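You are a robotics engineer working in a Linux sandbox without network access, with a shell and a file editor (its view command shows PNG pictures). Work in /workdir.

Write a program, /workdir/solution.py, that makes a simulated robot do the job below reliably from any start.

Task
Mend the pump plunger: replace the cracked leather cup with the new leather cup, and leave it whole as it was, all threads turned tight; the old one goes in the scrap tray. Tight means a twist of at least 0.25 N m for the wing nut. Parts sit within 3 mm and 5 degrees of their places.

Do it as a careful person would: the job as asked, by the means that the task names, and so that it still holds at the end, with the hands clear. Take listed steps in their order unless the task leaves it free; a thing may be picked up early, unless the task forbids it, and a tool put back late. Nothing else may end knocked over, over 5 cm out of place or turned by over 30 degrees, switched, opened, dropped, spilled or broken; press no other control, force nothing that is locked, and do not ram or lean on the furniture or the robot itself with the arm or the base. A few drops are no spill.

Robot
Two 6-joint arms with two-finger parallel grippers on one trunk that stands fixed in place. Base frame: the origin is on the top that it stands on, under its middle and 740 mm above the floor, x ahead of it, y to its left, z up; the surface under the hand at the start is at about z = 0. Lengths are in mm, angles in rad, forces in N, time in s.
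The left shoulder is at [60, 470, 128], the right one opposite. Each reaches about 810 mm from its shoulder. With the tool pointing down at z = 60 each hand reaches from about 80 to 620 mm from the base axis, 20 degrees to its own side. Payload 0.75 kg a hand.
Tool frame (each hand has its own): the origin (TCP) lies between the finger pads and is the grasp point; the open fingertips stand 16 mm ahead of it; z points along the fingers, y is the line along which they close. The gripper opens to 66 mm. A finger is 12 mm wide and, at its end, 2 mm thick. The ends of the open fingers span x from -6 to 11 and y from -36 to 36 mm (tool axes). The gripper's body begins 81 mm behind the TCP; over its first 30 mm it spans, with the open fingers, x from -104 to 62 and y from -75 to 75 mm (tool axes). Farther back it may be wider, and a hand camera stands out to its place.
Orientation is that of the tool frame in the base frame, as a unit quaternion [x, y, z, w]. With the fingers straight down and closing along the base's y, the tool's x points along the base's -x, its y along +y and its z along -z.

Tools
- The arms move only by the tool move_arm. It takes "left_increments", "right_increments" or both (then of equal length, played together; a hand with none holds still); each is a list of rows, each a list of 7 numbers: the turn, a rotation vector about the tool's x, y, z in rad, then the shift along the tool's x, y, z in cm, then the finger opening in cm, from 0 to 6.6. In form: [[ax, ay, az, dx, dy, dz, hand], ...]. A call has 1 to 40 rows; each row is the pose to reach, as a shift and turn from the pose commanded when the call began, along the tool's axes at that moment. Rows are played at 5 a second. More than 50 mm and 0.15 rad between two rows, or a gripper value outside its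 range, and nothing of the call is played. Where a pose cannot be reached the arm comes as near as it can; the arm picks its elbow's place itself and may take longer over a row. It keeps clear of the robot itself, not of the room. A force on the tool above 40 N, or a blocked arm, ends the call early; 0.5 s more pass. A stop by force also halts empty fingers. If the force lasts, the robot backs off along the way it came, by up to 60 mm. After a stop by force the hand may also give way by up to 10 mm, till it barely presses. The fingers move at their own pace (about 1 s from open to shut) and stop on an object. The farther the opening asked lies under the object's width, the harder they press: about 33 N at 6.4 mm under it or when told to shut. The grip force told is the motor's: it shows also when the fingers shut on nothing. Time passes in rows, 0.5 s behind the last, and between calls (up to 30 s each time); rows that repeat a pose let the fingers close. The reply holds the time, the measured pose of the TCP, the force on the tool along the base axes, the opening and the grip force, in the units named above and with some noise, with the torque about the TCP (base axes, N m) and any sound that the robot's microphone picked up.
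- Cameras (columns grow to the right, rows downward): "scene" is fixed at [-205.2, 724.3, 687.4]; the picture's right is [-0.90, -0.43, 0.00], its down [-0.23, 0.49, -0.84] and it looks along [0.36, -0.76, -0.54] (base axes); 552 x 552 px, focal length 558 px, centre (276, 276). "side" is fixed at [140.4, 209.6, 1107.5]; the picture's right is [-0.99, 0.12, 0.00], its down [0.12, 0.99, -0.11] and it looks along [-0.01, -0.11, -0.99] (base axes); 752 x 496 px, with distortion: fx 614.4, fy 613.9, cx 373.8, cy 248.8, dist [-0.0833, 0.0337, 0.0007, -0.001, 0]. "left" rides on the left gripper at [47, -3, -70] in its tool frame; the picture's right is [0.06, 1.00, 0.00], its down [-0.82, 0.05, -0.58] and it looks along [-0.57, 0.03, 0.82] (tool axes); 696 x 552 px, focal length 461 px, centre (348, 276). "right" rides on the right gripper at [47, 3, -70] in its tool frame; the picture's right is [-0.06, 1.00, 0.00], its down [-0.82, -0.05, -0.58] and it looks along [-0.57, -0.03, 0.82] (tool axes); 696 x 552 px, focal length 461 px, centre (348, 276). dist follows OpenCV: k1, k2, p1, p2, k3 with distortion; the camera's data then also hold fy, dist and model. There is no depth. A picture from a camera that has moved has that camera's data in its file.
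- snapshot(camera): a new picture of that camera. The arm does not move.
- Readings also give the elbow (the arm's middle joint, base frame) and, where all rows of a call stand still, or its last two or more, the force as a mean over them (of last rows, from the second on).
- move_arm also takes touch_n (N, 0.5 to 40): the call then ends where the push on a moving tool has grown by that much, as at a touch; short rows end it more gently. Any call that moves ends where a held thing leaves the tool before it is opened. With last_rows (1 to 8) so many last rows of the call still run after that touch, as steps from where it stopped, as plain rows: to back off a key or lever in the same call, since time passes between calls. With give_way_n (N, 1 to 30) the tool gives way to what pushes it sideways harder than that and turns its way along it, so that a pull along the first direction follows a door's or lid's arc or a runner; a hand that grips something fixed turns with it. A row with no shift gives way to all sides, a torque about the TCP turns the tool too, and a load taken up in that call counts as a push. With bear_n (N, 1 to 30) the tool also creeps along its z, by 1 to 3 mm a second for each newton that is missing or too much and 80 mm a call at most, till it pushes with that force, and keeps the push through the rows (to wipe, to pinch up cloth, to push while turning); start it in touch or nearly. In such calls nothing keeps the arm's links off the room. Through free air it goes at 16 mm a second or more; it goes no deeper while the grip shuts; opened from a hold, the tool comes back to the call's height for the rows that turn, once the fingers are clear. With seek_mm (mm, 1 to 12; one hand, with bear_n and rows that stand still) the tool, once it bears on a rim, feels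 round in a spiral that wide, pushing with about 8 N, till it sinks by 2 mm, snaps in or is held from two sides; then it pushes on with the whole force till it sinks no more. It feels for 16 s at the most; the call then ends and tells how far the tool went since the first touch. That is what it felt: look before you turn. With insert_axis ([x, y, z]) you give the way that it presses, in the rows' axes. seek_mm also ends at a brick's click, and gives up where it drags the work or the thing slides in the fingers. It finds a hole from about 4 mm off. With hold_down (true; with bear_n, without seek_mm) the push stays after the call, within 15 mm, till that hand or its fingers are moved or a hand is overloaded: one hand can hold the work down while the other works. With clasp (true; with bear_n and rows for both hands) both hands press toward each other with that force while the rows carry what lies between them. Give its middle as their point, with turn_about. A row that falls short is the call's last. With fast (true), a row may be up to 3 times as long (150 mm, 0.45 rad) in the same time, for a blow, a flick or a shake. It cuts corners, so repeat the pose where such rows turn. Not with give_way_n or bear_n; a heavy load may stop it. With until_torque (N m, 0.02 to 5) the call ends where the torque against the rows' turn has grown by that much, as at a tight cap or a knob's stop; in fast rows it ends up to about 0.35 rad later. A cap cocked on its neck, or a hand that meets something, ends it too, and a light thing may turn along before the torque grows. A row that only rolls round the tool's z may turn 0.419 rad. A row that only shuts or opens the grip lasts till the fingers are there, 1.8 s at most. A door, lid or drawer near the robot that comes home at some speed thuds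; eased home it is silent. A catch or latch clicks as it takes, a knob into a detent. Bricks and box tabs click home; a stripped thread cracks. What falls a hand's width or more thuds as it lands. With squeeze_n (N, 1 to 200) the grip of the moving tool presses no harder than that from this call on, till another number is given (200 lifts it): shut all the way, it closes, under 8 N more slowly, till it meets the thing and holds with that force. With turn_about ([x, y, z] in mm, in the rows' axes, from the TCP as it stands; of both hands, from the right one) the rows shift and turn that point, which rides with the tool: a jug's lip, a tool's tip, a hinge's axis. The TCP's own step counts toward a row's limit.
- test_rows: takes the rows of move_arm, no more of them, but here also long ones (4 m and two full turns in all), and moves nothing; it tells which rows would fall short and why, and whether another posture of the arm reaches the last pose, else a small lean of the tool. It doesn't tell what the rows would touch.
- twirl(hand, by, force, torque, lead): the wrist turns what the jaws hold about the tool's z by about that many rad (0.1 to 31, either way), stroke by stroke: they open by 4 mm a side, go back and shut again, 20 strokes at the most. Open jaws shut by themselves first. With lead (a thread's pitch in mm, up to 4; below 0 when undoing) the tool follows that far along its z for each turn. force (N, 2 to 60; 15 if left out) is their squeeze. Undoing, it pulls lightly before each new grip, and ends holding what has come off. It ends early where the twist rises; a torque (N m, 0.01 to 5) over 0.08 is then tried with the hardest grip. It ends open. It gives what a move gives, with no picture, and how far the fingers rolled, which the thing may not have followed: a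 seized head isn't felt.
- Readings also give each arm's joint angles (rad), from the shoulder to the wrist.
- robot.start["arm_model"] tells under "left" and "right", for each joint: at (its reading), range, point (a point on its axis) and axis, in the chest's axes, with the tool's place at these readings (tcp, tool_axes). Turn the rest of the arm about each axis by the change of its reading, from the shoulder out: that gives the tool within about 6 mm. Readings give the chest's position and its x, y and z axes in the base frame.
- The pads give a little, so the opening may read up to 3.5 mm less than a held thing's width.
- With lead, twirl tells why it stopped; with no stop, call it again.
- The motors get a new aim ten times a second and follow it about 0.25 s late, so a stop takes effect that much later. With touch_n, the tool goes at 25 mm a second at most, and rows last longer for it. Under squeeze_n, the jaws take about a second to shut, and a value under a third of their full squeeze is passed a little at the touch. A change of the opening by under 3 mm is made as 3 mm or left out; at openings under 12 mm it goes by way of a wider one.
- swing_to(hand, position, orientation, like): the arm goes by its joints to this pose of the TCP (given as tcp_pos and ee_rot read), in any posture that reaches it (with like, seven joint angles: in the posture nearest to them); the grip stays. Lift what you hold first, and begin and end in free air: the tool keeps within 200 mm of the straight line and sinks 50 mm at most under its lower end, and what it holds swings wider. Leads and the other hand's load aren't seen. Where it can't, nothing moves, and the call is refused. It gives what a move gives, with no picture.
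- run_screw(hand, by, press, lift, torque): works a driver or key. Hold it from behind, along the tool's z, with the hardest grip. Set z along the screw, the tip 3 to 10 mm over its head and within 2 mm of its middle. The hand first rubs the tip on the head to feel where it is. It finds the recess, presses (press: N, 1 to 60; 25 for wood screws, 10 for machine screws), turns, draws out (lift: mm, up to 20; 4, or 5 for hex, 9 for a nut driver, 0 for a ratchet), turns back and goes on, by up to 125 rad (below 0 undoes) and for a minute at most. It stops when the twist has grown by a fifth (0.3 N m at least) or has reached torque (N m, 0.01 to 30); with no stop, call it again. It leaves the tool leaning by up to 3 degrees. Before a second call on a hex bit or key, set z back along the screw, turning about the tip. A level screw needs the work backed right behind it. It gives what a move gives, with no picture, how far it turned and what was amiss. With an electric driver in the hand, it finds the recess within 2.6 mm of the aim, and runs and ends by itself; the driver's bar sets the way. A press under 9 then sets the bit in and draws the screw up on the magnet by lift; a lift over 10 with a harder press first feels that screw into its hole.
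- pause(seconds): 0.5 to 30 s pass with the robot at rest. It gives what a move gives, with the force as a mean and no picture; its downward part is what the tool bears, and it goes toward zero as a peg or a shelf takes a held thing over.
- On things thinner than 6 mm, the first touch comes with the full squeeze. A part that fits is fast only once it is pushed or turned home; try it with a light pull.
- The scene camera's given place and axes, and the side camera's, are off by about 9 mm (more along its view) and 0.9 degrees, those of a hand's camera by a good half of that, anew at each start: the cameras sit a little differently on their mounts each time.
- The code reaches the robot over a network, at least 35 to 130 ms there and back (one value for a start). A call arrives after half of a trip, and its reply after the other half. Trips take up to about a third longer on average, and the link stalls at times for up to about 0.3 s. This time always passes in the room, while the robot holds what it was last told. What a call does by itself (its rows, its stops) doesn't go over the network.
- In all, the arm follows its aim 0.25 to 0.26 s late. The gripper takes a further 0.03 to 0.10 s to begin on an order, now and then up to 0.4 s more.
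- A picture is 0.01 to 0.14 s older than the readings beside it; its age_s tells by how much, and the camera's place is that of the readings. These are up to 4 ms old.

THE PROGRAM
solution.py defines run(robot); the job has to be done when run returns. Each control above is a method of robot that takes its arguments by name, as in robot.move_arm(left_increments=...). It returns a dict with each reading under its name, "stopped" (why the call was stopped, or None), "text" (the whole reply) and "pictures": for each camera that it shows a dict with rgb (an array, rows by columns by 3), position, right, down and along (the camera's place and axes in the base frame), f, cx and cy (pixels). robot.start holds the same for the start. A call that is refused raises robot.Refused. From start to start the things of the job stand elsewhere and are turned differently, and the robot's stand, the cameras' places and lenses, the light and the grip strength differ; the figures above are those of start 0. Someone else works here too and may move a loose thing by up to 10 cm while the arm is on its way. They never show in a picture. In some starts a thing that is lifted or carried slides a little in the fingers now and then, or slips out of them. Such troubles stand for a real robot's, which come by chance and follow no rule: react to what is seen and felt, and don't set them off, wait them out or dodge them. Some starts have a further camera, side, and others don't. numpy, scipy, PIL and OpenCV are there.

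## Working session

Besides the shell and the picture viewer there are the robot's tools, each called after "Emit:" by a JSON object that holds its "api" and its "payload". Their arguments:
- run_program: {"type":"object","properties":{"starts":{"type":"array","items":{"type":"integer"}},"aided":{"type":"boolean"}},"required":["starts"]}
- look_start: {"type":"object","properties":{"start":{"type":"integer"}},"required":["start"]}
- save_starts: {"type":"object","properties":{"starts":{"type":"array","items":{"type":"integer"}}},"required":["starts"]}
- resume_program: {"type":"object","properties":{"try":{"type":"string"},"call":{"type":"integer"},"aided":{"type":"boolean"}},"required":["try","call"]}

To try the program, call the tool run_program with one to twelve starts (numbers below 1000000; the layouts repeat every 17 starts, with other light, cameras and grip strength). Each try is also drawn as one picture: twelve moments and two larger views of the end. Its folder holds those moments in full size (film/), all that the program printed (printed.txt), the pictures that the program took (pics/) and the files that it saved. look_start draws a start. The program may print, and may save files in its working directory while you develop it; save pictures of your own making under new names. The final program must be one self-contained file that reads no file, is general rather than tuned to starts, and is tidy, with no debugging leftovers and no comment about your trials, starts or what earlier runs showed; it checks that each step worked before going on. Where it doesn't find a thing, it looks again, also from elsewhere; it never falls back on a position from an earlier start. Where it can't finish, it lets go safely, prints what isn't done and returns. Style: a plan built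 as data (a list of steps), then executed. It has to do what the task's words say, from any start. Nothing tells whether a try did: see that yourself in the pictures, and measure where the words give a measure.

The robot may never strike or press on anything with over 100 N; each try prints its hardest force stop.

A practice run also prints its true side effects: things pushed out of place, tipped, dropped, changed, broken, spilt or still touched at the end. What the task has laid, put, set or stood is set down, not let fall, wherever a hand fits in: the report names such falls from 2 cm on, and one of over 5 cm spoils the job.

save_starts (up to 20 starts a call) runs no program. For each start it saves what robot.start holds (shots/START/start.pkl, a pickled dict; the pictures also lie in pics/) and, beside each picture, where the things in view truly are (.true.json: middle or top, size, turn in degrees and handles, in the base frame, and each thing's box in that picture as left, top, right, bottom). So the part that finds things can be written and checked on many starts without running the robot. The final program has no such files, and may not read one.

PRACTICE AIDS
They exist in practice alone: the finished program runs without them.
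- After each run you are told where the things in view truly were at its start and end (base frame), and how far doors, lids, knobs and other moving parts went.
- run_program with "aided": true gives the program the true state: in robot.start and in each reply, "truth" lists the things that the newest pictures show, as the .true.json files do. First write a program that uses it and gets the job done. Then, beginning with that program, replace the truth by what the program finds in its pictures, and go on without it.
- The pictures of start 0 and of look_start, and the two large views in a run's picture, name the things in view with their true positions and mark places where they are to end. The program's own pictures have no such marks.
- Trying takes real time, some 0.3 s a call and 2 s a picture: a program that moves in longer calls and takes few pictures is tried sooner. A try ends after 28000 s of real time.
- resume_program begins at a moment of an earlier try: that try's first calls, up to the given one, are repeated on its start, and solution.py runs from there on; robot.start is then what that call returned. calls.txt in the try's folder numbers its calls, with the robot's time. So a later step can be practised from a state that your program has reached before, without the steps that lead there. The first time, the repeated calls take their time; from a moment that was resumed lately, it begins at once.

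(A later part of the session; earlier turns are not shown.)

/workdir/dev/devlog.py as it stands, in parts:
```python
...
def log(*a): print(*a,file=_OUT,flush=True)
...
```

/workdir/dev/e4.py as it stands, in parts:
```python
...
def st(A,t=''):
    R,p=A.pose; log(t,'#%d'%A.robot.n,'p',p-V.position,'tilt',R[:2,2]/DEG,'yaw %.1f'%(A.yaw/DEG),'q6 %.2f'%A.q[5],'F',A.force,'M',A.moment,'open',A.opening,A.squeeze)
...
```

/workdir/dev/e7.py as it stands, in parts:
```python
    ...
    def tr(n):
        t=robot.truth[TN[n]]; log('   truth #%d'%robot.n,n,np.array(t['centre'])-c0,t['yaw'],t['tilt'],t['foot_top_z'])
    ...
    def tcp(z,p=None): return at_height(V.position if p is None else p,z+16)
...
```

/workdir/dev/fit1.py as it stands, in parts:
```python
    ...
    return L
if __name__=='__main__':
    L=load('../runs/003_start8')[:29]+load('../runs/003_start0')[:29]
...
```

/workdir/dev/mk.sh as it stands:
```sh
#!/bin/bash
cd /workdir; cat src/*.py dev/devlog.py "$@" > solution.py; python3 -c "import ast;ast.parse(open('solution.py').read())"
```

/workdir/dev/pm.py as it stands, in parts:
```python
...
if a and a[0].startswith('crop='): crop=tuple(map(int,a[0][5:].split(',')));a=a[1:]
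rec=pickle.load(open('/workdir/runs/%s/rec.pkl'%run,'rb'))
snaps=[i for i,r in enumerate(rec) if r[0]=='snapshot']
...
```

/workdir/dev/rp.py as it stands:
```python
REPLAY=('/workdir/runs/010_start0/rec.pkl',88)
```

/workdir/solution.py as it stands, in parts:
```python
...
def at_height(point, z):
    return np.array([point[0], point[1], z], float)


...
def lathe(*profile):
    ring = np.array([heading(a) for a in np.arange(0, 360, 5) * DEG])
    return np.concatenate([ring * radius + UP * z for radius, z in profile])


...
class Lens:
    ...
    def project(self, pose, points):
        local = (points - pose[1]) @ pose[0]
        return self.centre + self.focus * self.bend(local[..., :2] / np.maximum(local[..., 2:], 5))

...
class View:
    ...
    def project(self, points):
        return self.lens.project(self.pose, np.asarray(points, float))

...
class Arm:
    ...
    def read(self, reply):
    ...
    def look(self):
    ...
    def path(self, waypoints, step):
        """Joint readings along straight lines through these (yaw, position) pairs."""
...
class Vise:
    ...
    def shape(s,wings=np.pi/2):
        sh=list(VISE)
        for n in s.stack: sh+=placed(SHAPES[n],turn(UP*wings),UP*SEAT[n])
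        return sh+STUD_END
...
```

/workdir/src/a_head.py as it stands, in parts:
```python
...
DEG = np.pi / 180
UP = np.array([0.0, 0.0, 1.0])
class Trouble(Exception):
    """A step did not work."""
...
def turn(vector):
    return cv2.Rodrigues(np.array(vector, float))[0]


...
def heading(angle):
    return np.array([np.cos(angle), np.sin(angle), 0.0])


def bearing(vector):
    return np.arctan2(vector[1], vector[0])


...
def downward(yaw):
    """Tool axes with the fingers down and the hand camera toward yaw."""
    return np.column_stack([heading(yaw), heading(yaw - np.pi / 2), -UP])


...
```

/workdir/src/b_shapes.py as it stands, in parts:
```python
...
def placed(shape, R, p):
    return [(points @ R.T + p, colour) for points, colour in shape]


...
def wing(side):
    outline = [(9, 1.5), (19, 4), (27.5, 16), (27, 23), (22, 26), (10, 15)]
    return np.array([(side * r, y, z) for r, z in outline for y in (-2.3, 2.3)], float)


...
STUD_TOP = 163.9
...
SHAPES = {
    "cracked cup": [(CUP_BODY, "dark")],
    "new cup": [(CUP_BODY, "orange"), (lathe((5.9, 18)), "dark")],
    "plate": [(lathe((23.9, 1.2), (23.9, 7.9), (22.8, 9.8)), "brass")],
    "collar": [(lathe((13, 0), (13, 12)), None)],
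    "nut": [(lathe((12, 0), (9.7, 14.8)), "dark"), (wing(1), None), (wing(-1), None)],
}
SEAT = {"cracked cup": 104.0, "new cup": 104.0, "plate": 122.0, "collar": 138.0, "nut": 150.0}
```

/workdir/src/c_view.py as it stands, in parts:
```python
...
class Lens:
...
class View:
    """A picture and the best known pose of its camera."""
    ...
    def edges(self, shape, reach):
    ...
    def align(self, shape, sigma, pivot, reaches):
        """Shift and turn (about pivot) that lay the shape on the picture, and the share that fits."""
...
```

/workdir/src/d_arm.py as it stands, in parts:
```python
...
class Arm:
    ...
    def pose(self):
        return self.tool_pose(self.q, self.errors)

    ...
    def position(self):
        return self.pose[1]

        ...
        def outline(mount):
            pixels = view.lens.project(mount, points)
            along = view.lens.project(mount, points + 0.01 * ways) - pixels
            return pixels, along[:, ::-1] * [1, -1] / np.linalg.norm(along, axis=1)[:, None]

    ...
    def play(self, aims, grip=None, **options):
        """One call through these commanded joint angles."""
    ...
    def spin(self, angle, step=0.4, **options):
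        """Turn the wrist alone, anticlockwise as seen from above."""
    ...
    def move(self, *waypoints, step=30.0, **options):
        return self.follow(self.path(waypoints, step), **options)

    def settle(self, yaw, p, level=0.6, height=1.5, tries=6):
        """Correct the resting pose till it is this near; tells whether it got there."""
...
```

View /workdir/v/m.png

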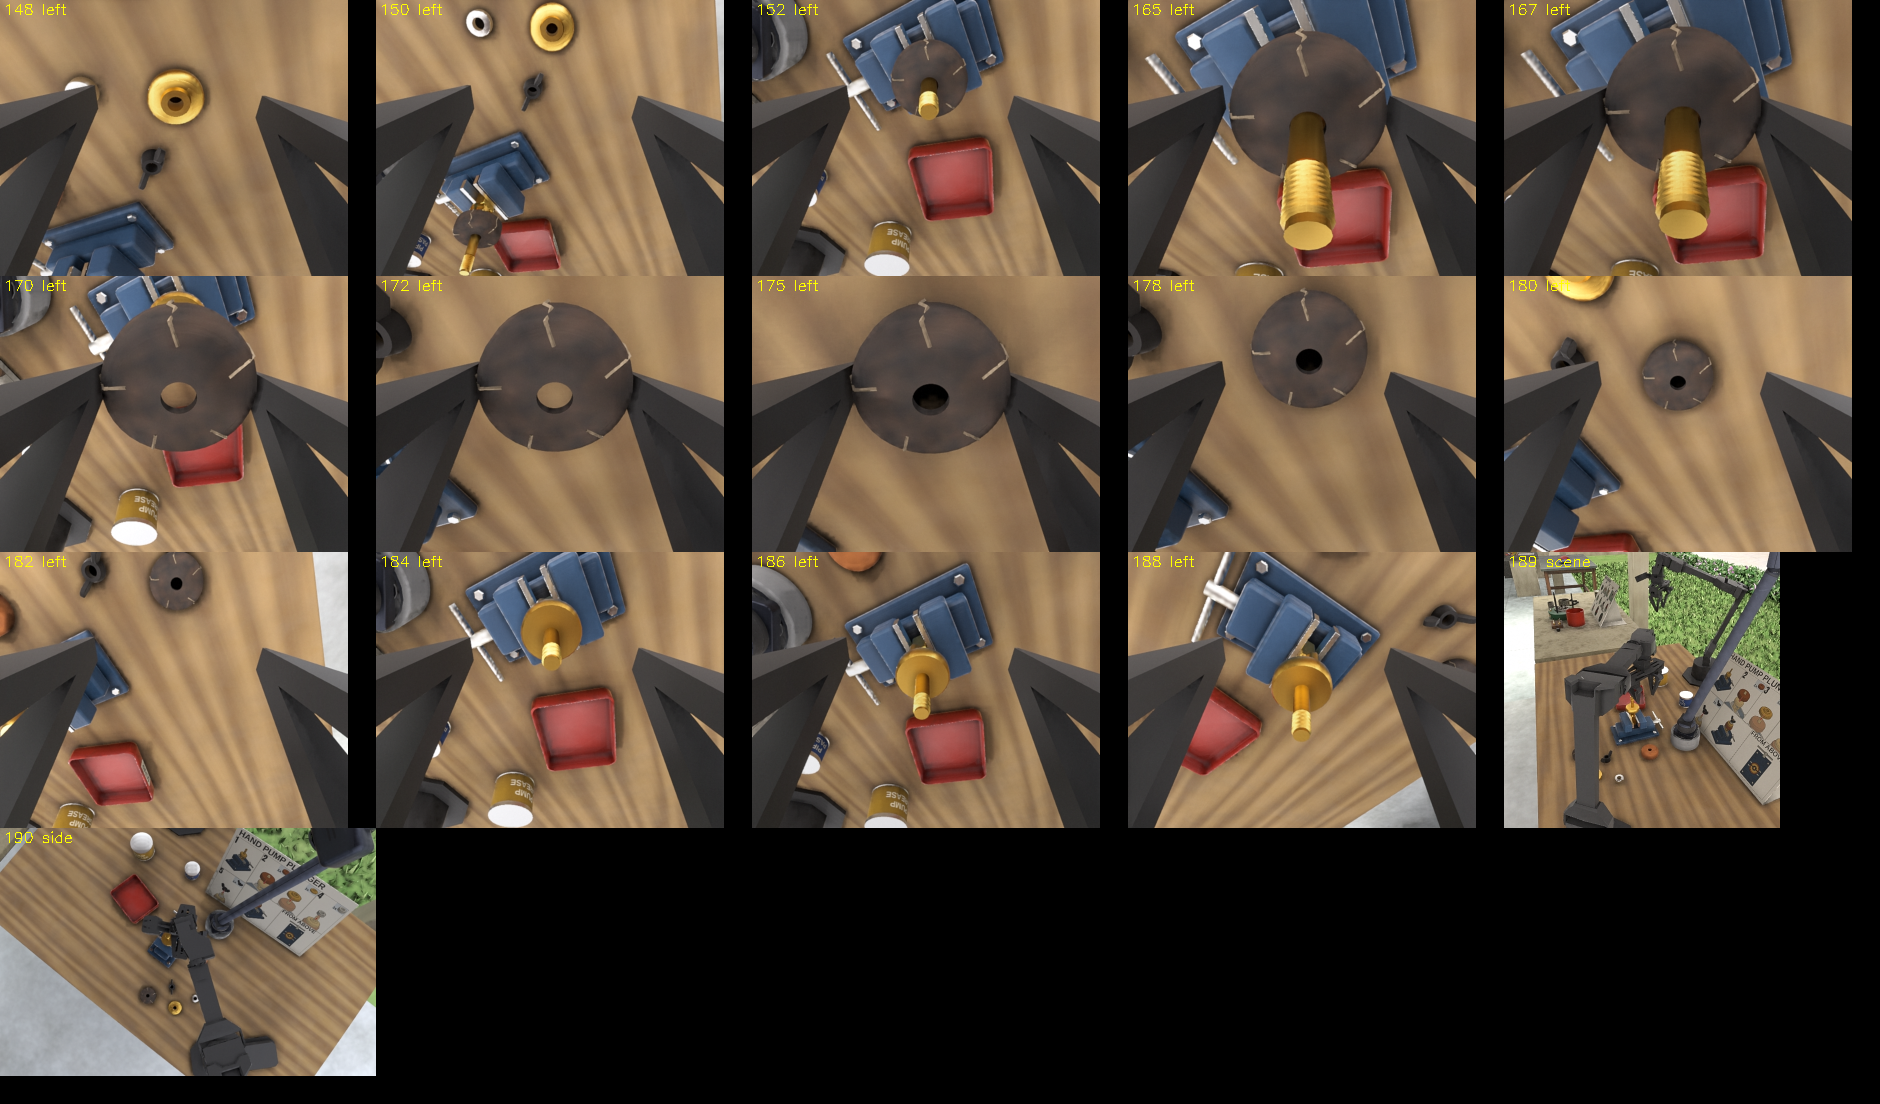

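```bash
cd /workdir && cat > dev/off.py <<'EOF'
"""Replay a run offline with its own solution.py; gives namespace and the calibrated views by call number."""
import sys, os, pickle, numpy as np, cv2
class End(BaseException): pass
def replay(run, upto=10**6, src=None):
    d='/workdir/runs/%s/'%run; os.makedirs('/tmp/off',exist_ok=True); os.chdir('/tmp/off')
    ns={'__name__':'sol'}; exec(compile(open(src or d+'solution.py').read(),'sol','exec'),ns)
    ns['REPLAY']=(d+'rec.pkl',upto)
    class R:
        start=None
        class Refused(Exception): pass
        def __getattr__(s,n): raise End()
    views={}; arms={}; look=ns['Arm'].look
    def spy(self,*a,**k):
        v=look(self,*a,**k); views[self.robot.n]=v; v.arm=self; v.truth=dict(self.robot.truth); arms[self.side]=self; return v
    ns['Arm'].look=spy; ns['Spy'].save=lambda s:None
    try: ns['run'](R())
    except End: pass
    except Exception as e: print('ended by',repr(e))
    os.chdir('/workdir')
    return ns,views,arms
def draw(v,curves,box,s=3):
    im=cv2.resize(np.ascontiguousarray(v.rgb[box[1]:box[3],box[0]:box[2],::-1]),None,fx=s,fy=s,interpolation=cv2.INTER_CUBIC)
    for c,col in curves:
        for px in (c if c.shape[1]==2 else v.project(c)):
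            cv2.circle(im,tuple(np.round((px-box[:2]+.5)*s-.5).astype(int).tolist()),1,col,-1)
    return im
def tile(ims,cols,out='/workdir/v/m.png'):
    h=max(i.shape[0] for i in ims);w=max(i.shape[1] for i in ims)
    W=np.zeros((h*-(-len(ims)//cols),w*cols,3),np.uint8)
    for j,im in enumerate(ims): W[h*(j//cols):h*(j//cols)+im.shape[0],w*(j%cols):w*(j%cols)+im.shape[1]]=im
    cv2.imwrite(out,W)
EOF
cat > /tmp/t1.py <<'EOF'
import sys; sys.path.insert(0,'/workdir/dev')
from off import *
ns,views,arms=replay('011_start0'); globals().update({k:v for k,v in ns.items() if not k.startswith('__')})
A=arms['left']
G=(0,255,0);Rr=(0,0,255);B=(255,0,0)
def ring(p,r,z): return lathe((r,z))+at_height(p,0)
c=V.position
ims=[]
v=views[111]; ims.append(draw(v,[(ring(c,5.2,163.9),G),(ring(c,13,150),Rr),(ring(c,6.5,150),Rr),(ring(c,24,130),B)],np.array([230,80,480,330]),2))
v=views[133]; ims.append(draw(v,[(ring(c,5.2,163.9),G),(ring(c,13,138),Rr),(ring(c,7,138),Rr),(ring(c,24,130),B)],np.array([230,130,480,380]),2))
v=views[165]; ims.append(draw(v,[(ring(c,5.2,163.9),G),(ring(c,6,146),G),(ring(c,6.5,122),Rr),(ring(c,25,122),B)],np.array([200,200,500,500]),2))
v=views[184]; ims.append(draw(v,[(ring(c,5.2,163.9),G),(ring(c,6,146),G),(ring(c,6,119),Rr),(ring(c,24,119),B)],np.array([270,80,430,240]),3))
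v=views[186]; ims.append(draw(v,[(ring(c,5.2,163.9),G),(ring(c,6,146),G),(ring(c,6,119),Rr),(ring(c,24,119),B)],np.array([260,180,420,340]),3))
v=views[188]; ims.append(draw(v,[(ring(c,5.2,163.9),G),(ring(c,6,146),G),(ring(c,6,119),Rr),(ring(c,24,119),B)],np.array([260,200,440,380]),3))
tile(ims,3)
EOF
python3 /tmp/t1.py
```

```text
(no output)
```

View /workdir/v/m.png

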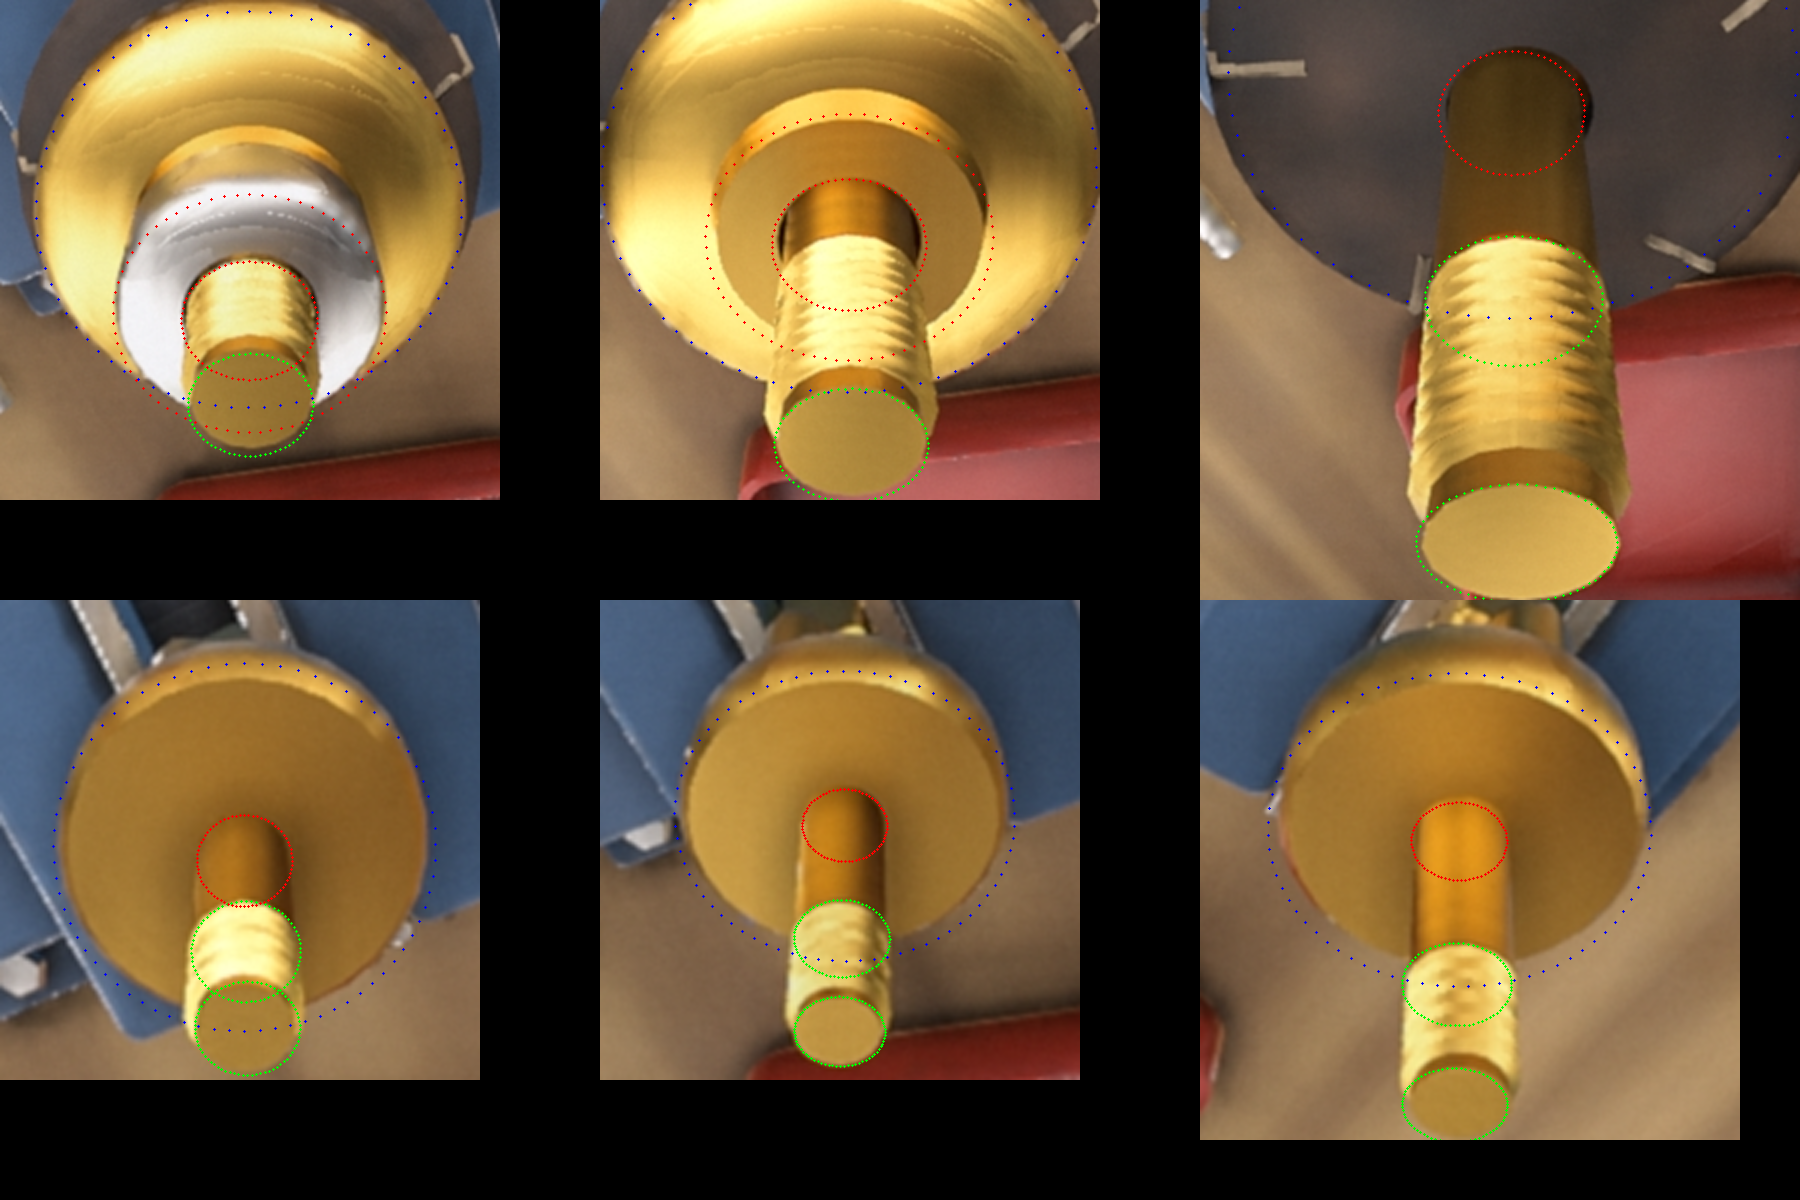

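```bash
cd /workdir && cat > dev/e8.py <<'EOF'
def part2(robot,A,V,y0,spots,c0,tr,tcp):
    spots['new cup']=at_height(robot.truth['new leather cup']['centre'],0)-c0+V.position
    for n,sq in(('new cup',12),('plate',20),('collar',20),('nut',200)):
        p=spots[n]; yw=y0 if n!='new cup' else bearing(V.position-p)
        if n=='nut': p=p+heading(y0)*-.5
        A.move((yw,tcp(200,p)),(yw,tcp(45,p)),grip=66); vw=A.look()
        if n in('new cup','plate'):
            x,fit=vw.align(placed(SHAPES[n],np.eye(3),p),[10,10,.1,.001,.001,1e-4],p,(30,16,8,4,3)); log('align',n,x[:3],fit); p=p+x[:3]
        A.move((yw,tcp(25,p))); A.settle(yw,tcp(25,p)); A.move((yw,tcp(2.5,p)),step=8); A.settle(yw,tcp(2.5,p),height=1); st(A,'at '+n); A.look()
        off=A.pose[0].T@(p-A.position); off[1]=0
        A.play([A.aim],grip=0,squeeze_n=sq); st(A,'shut'); A.look()
        off2=A.pose[0].T@(p-A.position); log('off',off,off2); off=off2; off[1]=0
        A.move((yw,tcp(200,p))); vw=A.look(); tr(n)
        if A.opening<10: raise Trouble('lost')
        yw=y0 if n!='nut' else y0+np.pi/2
        def at(z): return at_height(V.position,z)-downward(yw)@off
        zc=STUD_TOP-(15 if n=='new cup' else 0)
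        A.move((yw,at(205)-heading(yw)*20)); A.look()
        A.move((yw,at(zc+8))); A.settle(yw,at(zc+5),level=.4,tries=8); st(A,'hover'); log('   aim',at(zc+5)-V.position); A.look(); tr(n)
        A.move((yw,at(zc-10)),step=2,free=False); st(A,'entered?'); log('   gap',A.position-at(zc-10)); A.look(); tr(n)
        if n=='nut': break
        if A.position[2]-at(zc-10)[2]>4:
            A.play([A.aim]*5,bear_n=8,seek_mm=4); st(A,'sought'); A.look(); tr(n)
            if A.position[2]-at(zc-10)[2]>6: raise Trouble('not on')
        A.move((yw,at(SEAT[n]-4)),step=5,free=False); st(A,'seated'); log('   gap',A.position-at(SEAT[n])); A.look(); tr(n)
        if A.position[2]-at(SEAT[n])[2]>4: raise Trouble('not down')
        A.play([A.aim],grip=66)
        A.move((yw,tcp(200))); A.look(); tr(n)
    log('NUT ON STUD',robot.n)
    part3(robot,A,V,y0,tr,tcp,yw)
def part3(robot,A,V,y0,tr,tcp,yaw):
    pass
EOF
echo "REPLAY=('/workdir/runs/011_start0/rec.pkl',190)" > dev/rp.py && dev/mk.sh dev/rp.py dev/e4.py dev/e7.py dev/e8.py
```

```text
(no output)
```

Emit:
{"api": "resume_program", "payload": {"try": "011_start0", "call": 190, "aided": true}}

```text
start 0: the program ran to its end; ended at 359 s after 115 calls; force stops 0; side effects: pl nut is still touched; picture: runs/012_start0/film.png
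truly, at the start (base frame, mm): new leather cup middle [84.0, 110.0, 9.0], turned 133.0 degrees; follower plate middle [184.0, 42.0, 130.0], turned 135.0 degrees; spacer collar middle [184.0, 42.0, 144.0], turned 135.0 degrees; wing nut middle [184.0, 42.0, 163.0], turned 135.0 degrees; cracked leather cup middle [184.0, 42.0, 113.0], turned 135.0 degrees; scrap top [294.0, -137.0, 4.0], turned 121.0 degrees; scrap tray middle [294.0, -137.0, 14.0], turned 121.0 degrees; pump grease tin middle [240.0, -325.0, 35.0], turned 155.0 degrees; pipe paste tin middle [71.0, -212.0, 25.0], turned 155.0 degrees
truly, at the end (base frame, mm): new leather cup middle [184.0, 43.0, 113.0], turned -87.0 degrees; follower plate middle [184.0, 42.0, 130.0], turned 130.0 degrees; spacer collar middle [184.0, 42.0, 144.0], turned 129.0 degrees; wing nut middle [187.0, 42.0, 177.0], turned -8.0 degrees; cracked leather cup middle [286.0, 219.0, 9.0], turned 135.0 degrees; scrap top [294.0, -137.0, 4.0], turned 121.0 degrees; scrap tray middle [294.0, -137.0, 14.0], turned 121.0 degrees; pump grease tin middle [240.0, -325.0, 35.0], turned 155.0 degrees; pipe paste tin middle [71.0, -212.0, 25.0], turned 155.0 degrees; leaflet middle [-187.0, -62.0, 133.0], turned 138.0 degrees
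```

```bash
cd /workdir; sed -n '/PART ONE/,$p' runs/012_start0/out.txt | cut -c1-190
```

```text
PART ONE DONE 190
align new cup [1.11 2.57 0.08] 0.8143712574850299
at new cup #206 p [-97.69  70.21  19.24] tilt [-0.04 -0.15] yaw -34.1 q6 -2.20 F [-0.1  1.4  1. ] M [-0.14 -0.05 -0.04] open 66.0 0.0
shut #208 p [-96.88  69.9   19.09] tilt [ 0.06 -0.23] yaw -34.2 q6 -2.20 F [-0.1 -2.2  2. ] M [ 0.23 -0.03 -0.01] open 53.2 8.4
off [-1.34  0.   19.23] [-2.16  0.37 19.22]
   truth #211 new cup [-102.   70.  209.] 132.0 0 [199.0, 218.0]
hover #216 p [ -0.65   2.38 173.14] tilt [ 0.05 -0.03] yaw 106.2 q6 0.04 F [-2.2  6.3 -2.2] M [-0.15  0.06  0.01] open 52.3 9.7
   aim [ -0.6    2.08 173.12]
   truth #217 new cup [  0.   1. 163.] -87.0 0 [153.0, 172.0]
entered? #218 p [ -1.16   2.32 157.91] tilt [-0.2  -0.06] yaw 106.2 q6 0.04 F [ 0.5 -0.5  0.9] M [ 0.12 -0.04 -0.04] open 52.3 8.9
   gap [-0.56  0.25 -0.21]
   truth #219 new cup [ -1.   1. 147.] -87.0 1 [138.0, 157.0]
seated #220 p [ -0.39   2.6  123.41] tilt [-0.01 -0.42] yaw 106.5 q6 0.04 F [-0.2  0.1  9.9] M [0.14 0.06 0.06] open 55.4 14.2
   gap [0.21 0.52 0.19]
   truth #221 new cup [  0.   1. 113.] -87.0 0 [104.0, 122.0]
   truth #224 new cup [  0.   1. 113.] -87.0 0 [104.0, 122.0]
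align plate [ 0.12 -1.58  0.03] 0.8715596330275229
at plate #235 p [ 15.96 231.66  18.55] tilt [ 0.01 -0.02] yaw 106.2 q6 -0.28 F [ 2.3 -3.9 -3.1] M [-0.11 -0.01  0.02] open 66.0 0.2
shut #237 p [ 16.71 232.38  18.51] tilt [-0.02 -0.05] yaw 106.2 q6 -0.28 F [ 1.9 -2.1  0.1] M [ 0.06 -0.02 -0.05] open 44.4 18.3
off [ 0.2   0.   18.35] [-0.   -0.89 18.47]
   truth #240 plate [ 11. 233. 205.] 131.0 0 [197.0, 213.0]
hover #244 p [ -0.22   0.13 187.02] tilt [ 0.09 -0.19] yaw 106.3 q6 0.04 F [ 2.8 -9.7  0.9] M [ 0.11  0.11 -0.02] open 44.4 18.2
   aim [ -0.     0.   187.37]
   truth #245 plate [  0.   0. 177.] 132.0 0 [169.0, 185.0]
entered? #246 p [ -0.17   0.96 172.64] tilt [0.14 0.03] yaw 106.2 q6 0.04 F [-0.1 -1.3  0.2] M [0.19 0.06 0.01] open 44.3 18.5
   gap [-0.17  0.95  0.27]
   truth #247 plate [  0.   1. 163.] 132.0 0 [155.0, 171.0]
seated #248 p [  0.45  -0.42 139.01] tilt [ 0.17 -0.14] yaw 106.6 q6 0.05 F [ 0.1 -1.7 11. ] M [0.22 0.12 0.03] open 44.0 17.8
   gap [ 0.46 -0.43 -1.46]
   truth #249 plate [  0.   0. 130.] 130.0 0 [122.0, 138.0]
   truth #252 plate [  0.   0. 130.] 130.0 0 [122.0, 138.0]
at collar #260 p [-61.07 211.6   18.02] tilt [ 0.07 -0.06] yaw 105.8 q6 0.05 F [-1.3  4.1  0.9] M [ 0.19 -0.01 -0.02] open 66.0 0.0
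shut #262 p [-60.77 209.46  18.1 ] tilt [-0.16 -0.12] yaw 105.8 q6 0.05 F [-0.9  4.4  0.3] M [-0.13 -0.05 -0.02] open 23.3 17.3
off [ 0.15  0.   18.09] [ 1.71  0.21 18.17]
   truth #265 collar [-66. 213. 205.] 129.0 0 [199.0, 211.0]
hover #269 p [  0.65  -1.54 186.1 ] tilt [-0.15  0.36] yaw 106.4 q6 0.05 F [ 2.2 -8.2  1.3] M [0.07 0.02 0.03] open 23.3 16.7
   aim [  0.48  -1.64 187.07]
   truth #270 collar [  1.  -1. 174.] 129.0 1 [168.0, 180.0]
entered? #271 p [  0.47  -0.53 170.18] tilt [-0.02  0.08] yaw 106.4 q6 0.04 F [-0.4 -2.5  2.6] M [0.15 0.03 0.  ] open 23.3 17.0
   gap [-0.01  1.11 -1.9 ]
   truth #272 collar [  1.   0. 158.] 129.0 1 [152.0, 164.0]
seated #273 p [  0.2   -0.61 155.68] tilt [-0.11  0.1 ] yaw 106.3 q6 0.04 F [-0.6  0.2 12.3] M [0.27 0.12 0.04] open 23.3 17.1
   gap [-0.28  1.03 -0.5 ]
   truth #274 collar [  0.   0. 144.] 129.0 0 [138.0, 150.0]
   truth #277 collar [  0.   0. 144.] 129.0 0 [138.0, 150.0]
at nut #286 p [ 16.39 160.4   18.78] tilt [-0.04  0.02] yaw 106.3 q6 -0.15 F [ 0.6 -1.   3.3] M [0.13 0.09 0.05] open 65.6 0.1
shut #288 p [ 16.31 160.8   17.11] tilt [-0.08  0.14] yaw 106.3 q6 -0.15 F [ 1.  -2.2  3.1] M [0.1  0.11 0.04] open 21.4 32.9
off [ 0.01  0.   18.75] [-0.61 -0.26 17.29]
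   truth #291 nut [ 14. 158. 212.] -98.0 1 [198.0, 225.0]
hover #302 p [ -0.2   -0.42 186.98] tilt [0.01 0.09] yaw -163.8 q6 1.61 F [ 1.1 -5.5 -0.8] M [-0.07 -0.08 -0.02] open 21.4 33.0
   aim [ -0.59  -0.17 186.19]
   truth #303 nut [  3.   0. 183.] -8.0 1 [170.0, 196.0]
entered? #304 p [ -0.15  -0.72 180.87] tilt [ 0.23 -0.7 ] yaw -163.7 q6 1.62 F [ 0.2  0.9 15.9] M [ 0.29  0.21 -0.03] open 21.4 32.7
   gap [ 0.43 -0.55  9.69]
   truth #305 nut [  3.   0. 177.] -8.0 0 [164.0, 190.0]
NUT ON STUD 305
```

```bash
cd /workdir && cat > /tmp/t2.py <<'EOF'
import sys; sys.path.insert(0,'/workdir/dev')
from off import *
ns,views,arms=replay('012_start0'); globals().update({k:v for k,v in ns.items() if not k.startswith('__')})
print(sorted(views))
G=(0,255,0);Rr=(0,0,255);B=(255,0,0)
ims=[]
c=V.position
def show(k,p,yaw,s=3,half=(70,100)):
    v=views[k]; sh=placed(SHAPES['nut'],turn(UP*yaw*DEG),p)
    px=v.project(p+UP*13).astype(int); box=np.array([max(0,px[0]-half[0]),max(0,px[1]-half[1]),px[0]+half[0],px[1]+half[1]])
    ims.append(draw(v,[(sh[0][0][::2],G),(sh[1][0],Rr),(sh[2][0],Rr)],box,s))
show(23,c+UP*150.9,-46+1.0,2,(110,150)); show(76,c+UP*159.6,-49,2,(110,150))
p=c+[17,156.5,0]
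for k in (98,124,140,143,287): show(k,p,-98,2,(110,150))
show(289,p,-98,2,(110,150))
tile(ims,4)
pickle.dump({k:(v.rgb,v.lens.__dict__,v.pose,v.tool,v.hidden,v.opening,v.truth) for k,v in views.items()},open('/tmp/views12.pkl','wb')); print(V.position,V.yaw)
EOF
python3 /tmp/t2.py
```

```text
[3, 5, 7, 9, 23, 50, 76, 85, 90, 92, 95, 98, 100, 102, 104, 111, 113, 116, 118, 121, 124, 126, 128, 130, 133, 135, 138, 140, 143, 146, 148, 150, 152, 165, 167, 170, 172, 175, 178, 180, 182, 184, 186, 188, 192, 207, 209, 211, 213, 217, 219, 221, 224, 226, 236, 238, 240, 242, 245, 247, 249, 252, 254, 261, 263, 265, 267, 270, 272, 274, 277, 279, 287, 289, 291, 293, 303, 305]
[177.87  36.86   0.  ] 3.9209849952839635
```

View /workdir/v/m.png

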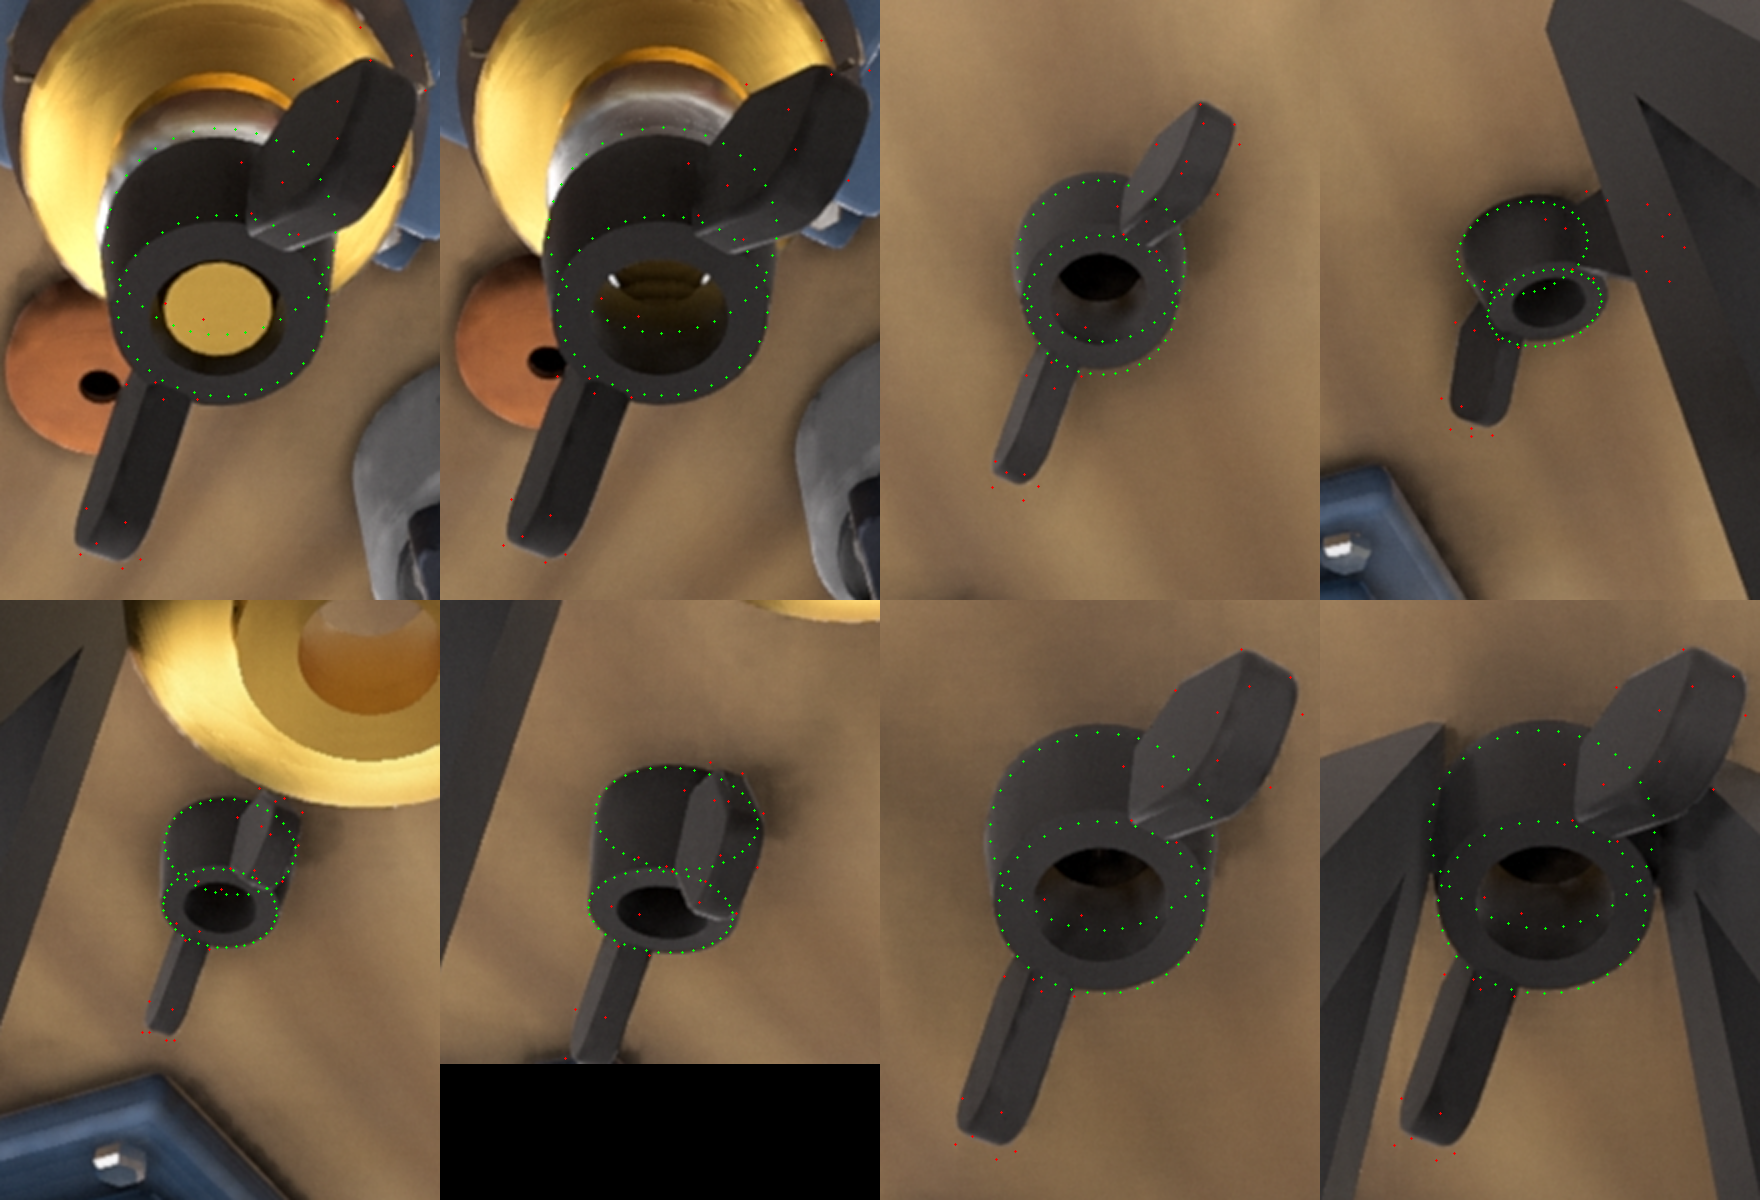

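```bash
cd /workdir && cat > dev/vw.py <<'EOF'
import sys,glob,pickle; sys.path.insert(0,'/workdir/dev')
exec(''.join(open(f).read() for f in sorted(glob.glob('/workdir/src/[a-d]_*.py'))))
from off import draw,tile
np.set_printoptions(precision=2,suppress=True,linewidth=200)
def load(f):
    out={}
    for k,(rgb,lens,pose,tool,hidden,opening,truth) in pickle.load(open(f,'rb')).items():
        v=View.__new__(View); v.rgb=rgb; v.lens=Lens.__new__(Lens); v.lens.__dict__=lens; v.pose=pose; v.tool=tool; v.hidden=hidden; v.opening=opening; v.truth=truth
        v.size=np.array(rgb.shape[1::-1]); out[k]=v
    return out
EOF
cat > /tmp/t3.py <<'EOF'
exec(open('/workdir/dev/vw.py').read())
from scipy.optimize import least_squares
views=load('/tmp/views12.pkl'); c=np.array([177.87,36.86,0])
ks=[98,100,102,124,126,128,140,143,146,148,150,279,287,182]
def shape(P):
    t=P[3]; o=P[4:].reshape(-1,2)
    o=np.vstack([[[8,1.0]],o,[[8,14.5]]])
    w=lambda s: np.array([(s*r,y,z) for r,z in o for y in(-t,t)])
    return [(lathe((P[0],0),(P[1],P[2])),'dark'),(w(1),'dark'),(w(-1),'dark')]
P0=np.array([12,9.9,14.8,2.3, 13,2, 19,5, 26.5,15, 26.5,21, 22.5,24.5, 17,23, 10,16])
P=P0.copy(); X=np.r_[c[:2]+[17,156.5],-98*DEG,np.zeros(2*len(ks))]
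def sh(P,X,i): return placed(shape(P),turn(UP*X[2]),np.r_[X[:2]+X[3+2*i:5+2*i],0])
for it,reach in enumerate((8,5,4,3,3,2,2)):
    E=[views[k].edges(sh(P,X,i),reach) for i,k in enumerate(ks)]
    def res(z):
        P,X=z[:len(P0)],z[len(P0):]; r=[]
        for i,k in enumerate(ks):
            s=sh(P,X,i); e=E[i]
            for j,(pts,_) in enumerate(s):
                m=e.solid==j
                if m.any(): r.append((views[k].project(pts)@e.normals[m].T).max(0)-(e.pixels[m]*e.normals[m]).sum(1))
        return np.r_[np.concatenate(r),X[3:]/.7,(P-P0)/5]
    z=least_squares(res,np.r_[P,X],loss='cauchy',f_scale=.7,max_nfev=8); P,X=z.x[:len(P0)],z.x[len(P0):]
    print(np.median(abs(z.fun)).round(2),P)
print(X[:2]-c[:2],X[2]/DEG,X[3:].reshape(-1,2).T)
ims=[]
for k in (98,100,124,140,143,287):
    i=ks.index(k); v=views[k]; s=sh(P,X,i); px=v.project(np.r_[X[:2],13]).astype(int); h=(110,150) if k==287 else (73,100)
    ims.append(draw(v,[(o[2],(0,255,0)) for o in v.outline(s,3)],np.array([max(0,px[0]-h[0]),max(0,px[1]-h[1]),px[0]+h[0],px[1]+h[1]]),2 if k==287 else 3))
tile(ims,3)
EOF
python3 /tmp/t3.py
```

```text
0.47 [11.94  9.96 15.17  2.14 12.93  2.12 18.82  5.19 26.75 15.45 26.82 21.38 22.18 25.65 17.11 22.96 10.   16.  ]
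0.38 [11.79  9.97 15.31  2.2  12.51  2.76 18.35  5.8  26.81 16.36 26.86 21.51 21.62 26.3  17.47 23.66 10.   16.  ]
0.35 [11.72 10.01 15.34  2.23 11.83  3.06 18.7   6.31 26.88 17.33 26.93 21.47 21.31 26.5  17.46 23.85 10.   16.  ]
0.33 [11.72 10.03 15.32  2.25 11.83  3.06 18.71  6.32 26.85 17.26 26.92 21.46 21.15 26.55 17.52 23.81 10.   16.  ]
0.34 [11.71 10.04 15.31  2.26 11.83  3.06 18.7   6.32 26.84 17.26 26.92 21.46 21.13 26.54 17.52 23.82 10.   16.  ]
0.33 [11.71 10.04 15.31  2.26 11.83  3.06 18.7   6.33 26.84 17.26 26.91 21.46 21.13 26.53 17.52 23.82 10.   16.  ]
0.33 [11.71 10.04 15.31  2.26 11.83  3.06 18.7   6.33 26.84 17.26 26.91 21.46 21.13 26.53 17.52 23.82 10.   16.  ]
[ 16.6  157.51] -98.23817427601081 [[-0.33 -0.36  0.16  0.02 -0.44 -1.    0.23  0.55  0.2   0.49  0.42 -0.47 -0.06 -0.17]
 [ 0.27  0.   -0.36  1.02  0.83  0.31 -0.08  0.05 -0.13 -0.49 -0.29  0.24  0.14 -0.93]]
```

View /workdir/v/m.png

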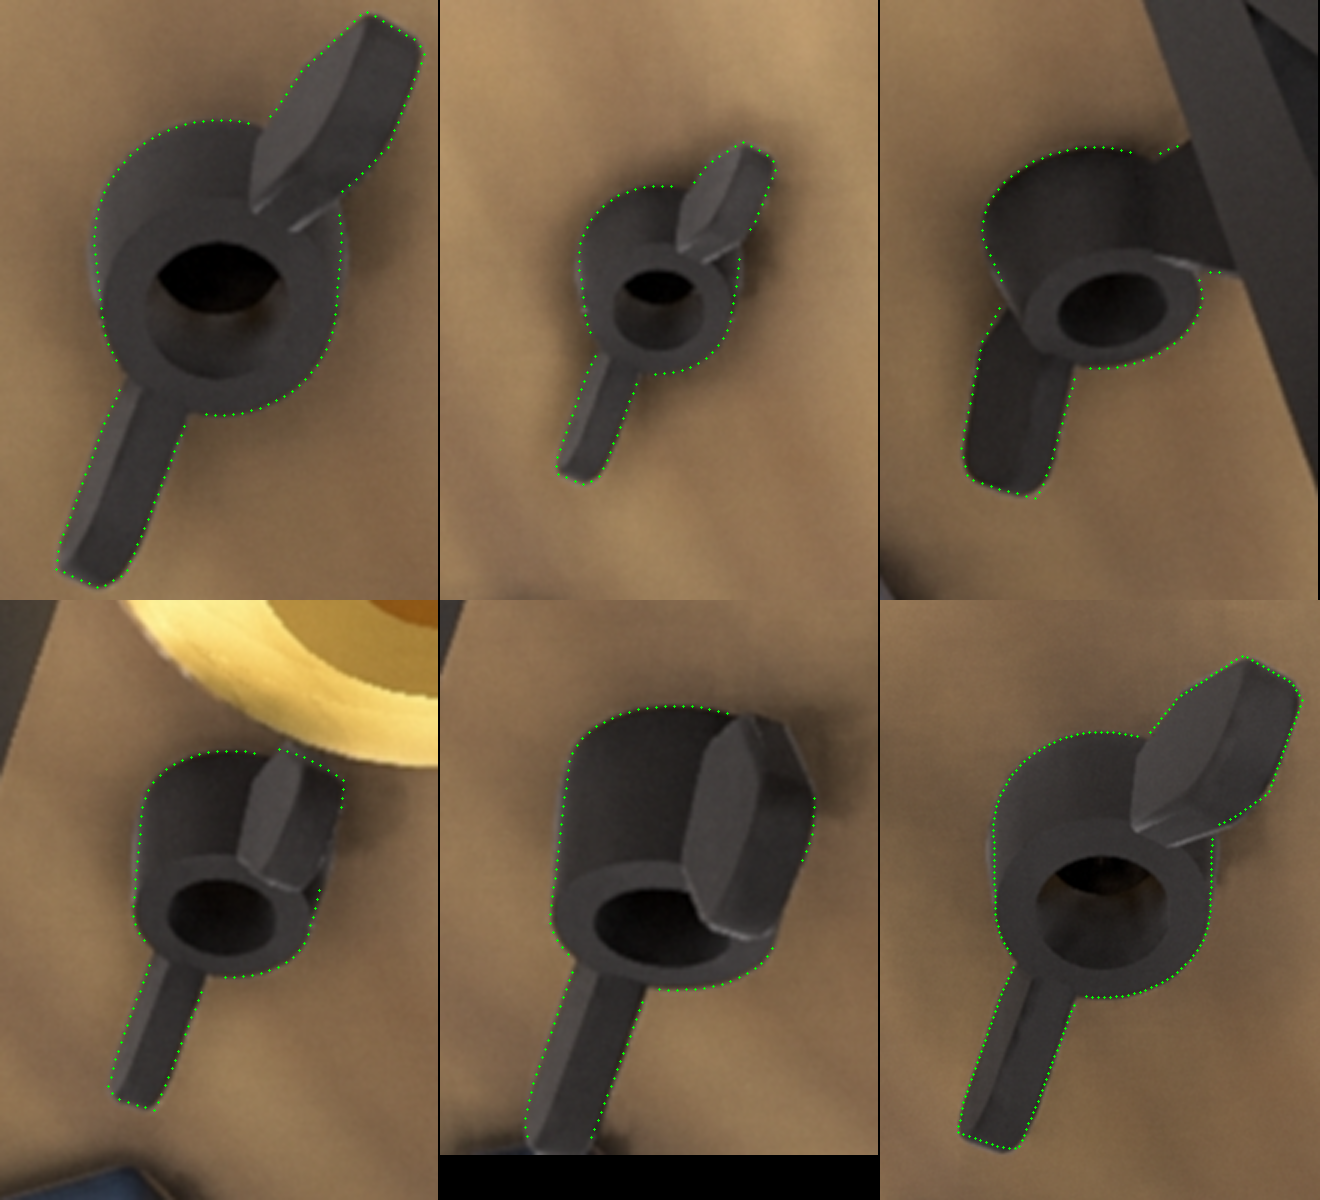

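```bash
cd /workdir && python3 - <<'EOF'
s=open('src/b_shapes.py').read()
s=s.replace("outline = [(9, 1.5), (19, 4), (27.5, 16), (27, 23), (22, 26), (10, 15)]","outline = [(8, 1), (18.7, 6.3), (26.9, 17.2), (26.9, 21.5), (21.1, 26.5), (17.5, 23.8), (8, 14.5)]").replace("(-2.3, 2.3)","(-2.25, 2.25)")
s=s.replace('''"nut": [(lathe((12, 0), (9.7, 14.8)), "dark"), (wing(1), None), (wing(-1), None)],''','''"nut": [(lathe((12, 0), (9.7, 14.8)), "dark"), (wing(1), None), (wing(-1), None)],
    "nut2": [(lathe((11.9, 0), (10, 15.2)), "dark"), (wing(1), "dark"), (wing(-1), "dark")],''')
open('src/b_shapes.py','w').write(s)
s=open('dev/e8.py').read()
s=s.replace("""        A.move((yw,tcp(25,p)));""","""        if n=='nut':
            x,fit=vw.align(placed(SHAPES['nut2'],turn(UP*-98*DEG),p),[10,10,.1,.001,.001,.1],p,(16,8,4,3)); log('align',n,x[:3],x[3:]/DEG,fit); p=p+x[:3]
        A.move((yw,tcp(25,p)));""")
s=s.replace("""        yw=y0 if n!='nut' else y0+np.pi/2
""","""        if n=='nut':
            p=vw.tool[1]+vw.tool[0]@off
            x,fit=vw.align(placed(SHAPES['nut2'],turn(UP*-98*DEG),p),[2,2,.3,.03,.03,.1],p,(10,6,4,3)); off=vw.tool[0].T@(p+x[:3]-vw.tool[1]); log('in hand',off,x[3:]/DEG,fit)
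        yw=y0 if n!='nut' else y0+np.pi/2
""")
s=s.replace("A.move((yw,at(zc-10)),step=2,free=False); st","A.move((yw,at(zc-(10 if n!='nut' else 7))),step=2,free=False); st")
s=s[:s.index("def part3")]+'''
def part3(robot,A,V,y0,tr,tcp,yaw):
    z=A.position[2]-16
    def pull():
        aim=A.aim.copy(); h=A.position[2]
        A.move((A.yaw,at_height(A.position,h+7)),free=False,step=3); st(A,'pulled'); rose=A.position[2]-h
        A.play([aim]); return rose<3.5
    for k in range(3):
        for j in range(2): A.spin(-np.pi/2,until_torque=.3); st(A,'screwed')
        A.look(); tr('nut')
        if pull(): break
        A.spin(np.pi); st(A,'back')
    else: raise Trouble('no thread')
    for k in range(16):
        z-=.875
        A.play([A.aim],grip=66); A.spin(np.pi); A.settle(yaw,tcp(z),level=1,tries=2); A.play([A.aim],grip=0)
        A.spin(-np.pi,until_torque=.3); st(A,'screwed'); 
        stop=A.reply['stopped']
        if k<2: A.look(); tr('nut')
        if stop: break
    A.look(); tr('nut')
    for j in range(8):
        A.spin(-.04); st(A,'tight')
        if abs(A.moment[2])>.6: break
    A.look(); tr('nut')
    A.play([A.aim],grip=66); A.move((A.yaw,tcp(200))); A.look(); tr('nut')
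'''
open('dev/e8.py','w').write(s)
EOF
echo "REPLAY=('/workdir/runs/012_start0/rec.pkl',279)" > dev/rp.py && dev/mk.sh dev/rp.py dev/e4.py dev/e7.py dev/e8.py
```

```text
(no output)
```

Emit:
{"api": "resume_program", "payload": {"try": "012_start0", "call": 279, "aided": true}}

```text
start 0: the program ran to its end; ended at 466 s after 106 calls; force stops 0; side effects: none; picture: runs/013_start0/film.png
truly, at the start (base frame, mm): new leather cup middle [84.0, 110.0, 9.0], turned 133.0 degrees; follower plate middle [184.0, 42.0, 130.0], turned 135.0 degrees; spacer collar middle [184.0, 42.0, 144.0], turned 135.0 degrees; wing nut middle [184.0, 42.0, 163.0], turned 135.0 degrees; cracked leather cup middle [184.0, 42.0, 113.0], turned 135.0 degrees; scrap top [294.0, -137.0, 4.0], turned 121.0 degrees; scrap tray middle [294.0, -137.0, 14.0], turned 121.0 degrees; pump grease tin middle [240.0, -325.0, 35.0], turned 155.0 degrees; pipe paste tin middle [71.0, -212.0, 25.0], turned 155.0 degrees
truly, at the end (base frame, mm): new leather cup middle [184.0, 43.0, 113.0], turned -87.0 degrees; follower plate middle [184.0, 42.0, 130.0], turned 130.0 degrees; spacer collar middle [184.0, 42.0, 144.0], turned 129.0 degrees; wing nut middle [184.0, 42.0, 163.0], turned -7.0 degrees; cracked leather cup middle [286.0, 219.0, 9.0], turned 135.0 degrees; scrap top [294.0, -137.0, 4.0], turned 121.0 degrees; scrap tray middle [294.0, -137.0, 14.0], turned 121.0 degrees; pump grease tin middle [240.0, -325.0, 35.0], turned 155.0 degrees; pipe paste tin middle [71.0, -212.0, 25.0], turned 155.0 degrees; leaflet middle [-187.0, -62.0, 133.0], turned 138.0 degrees
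```

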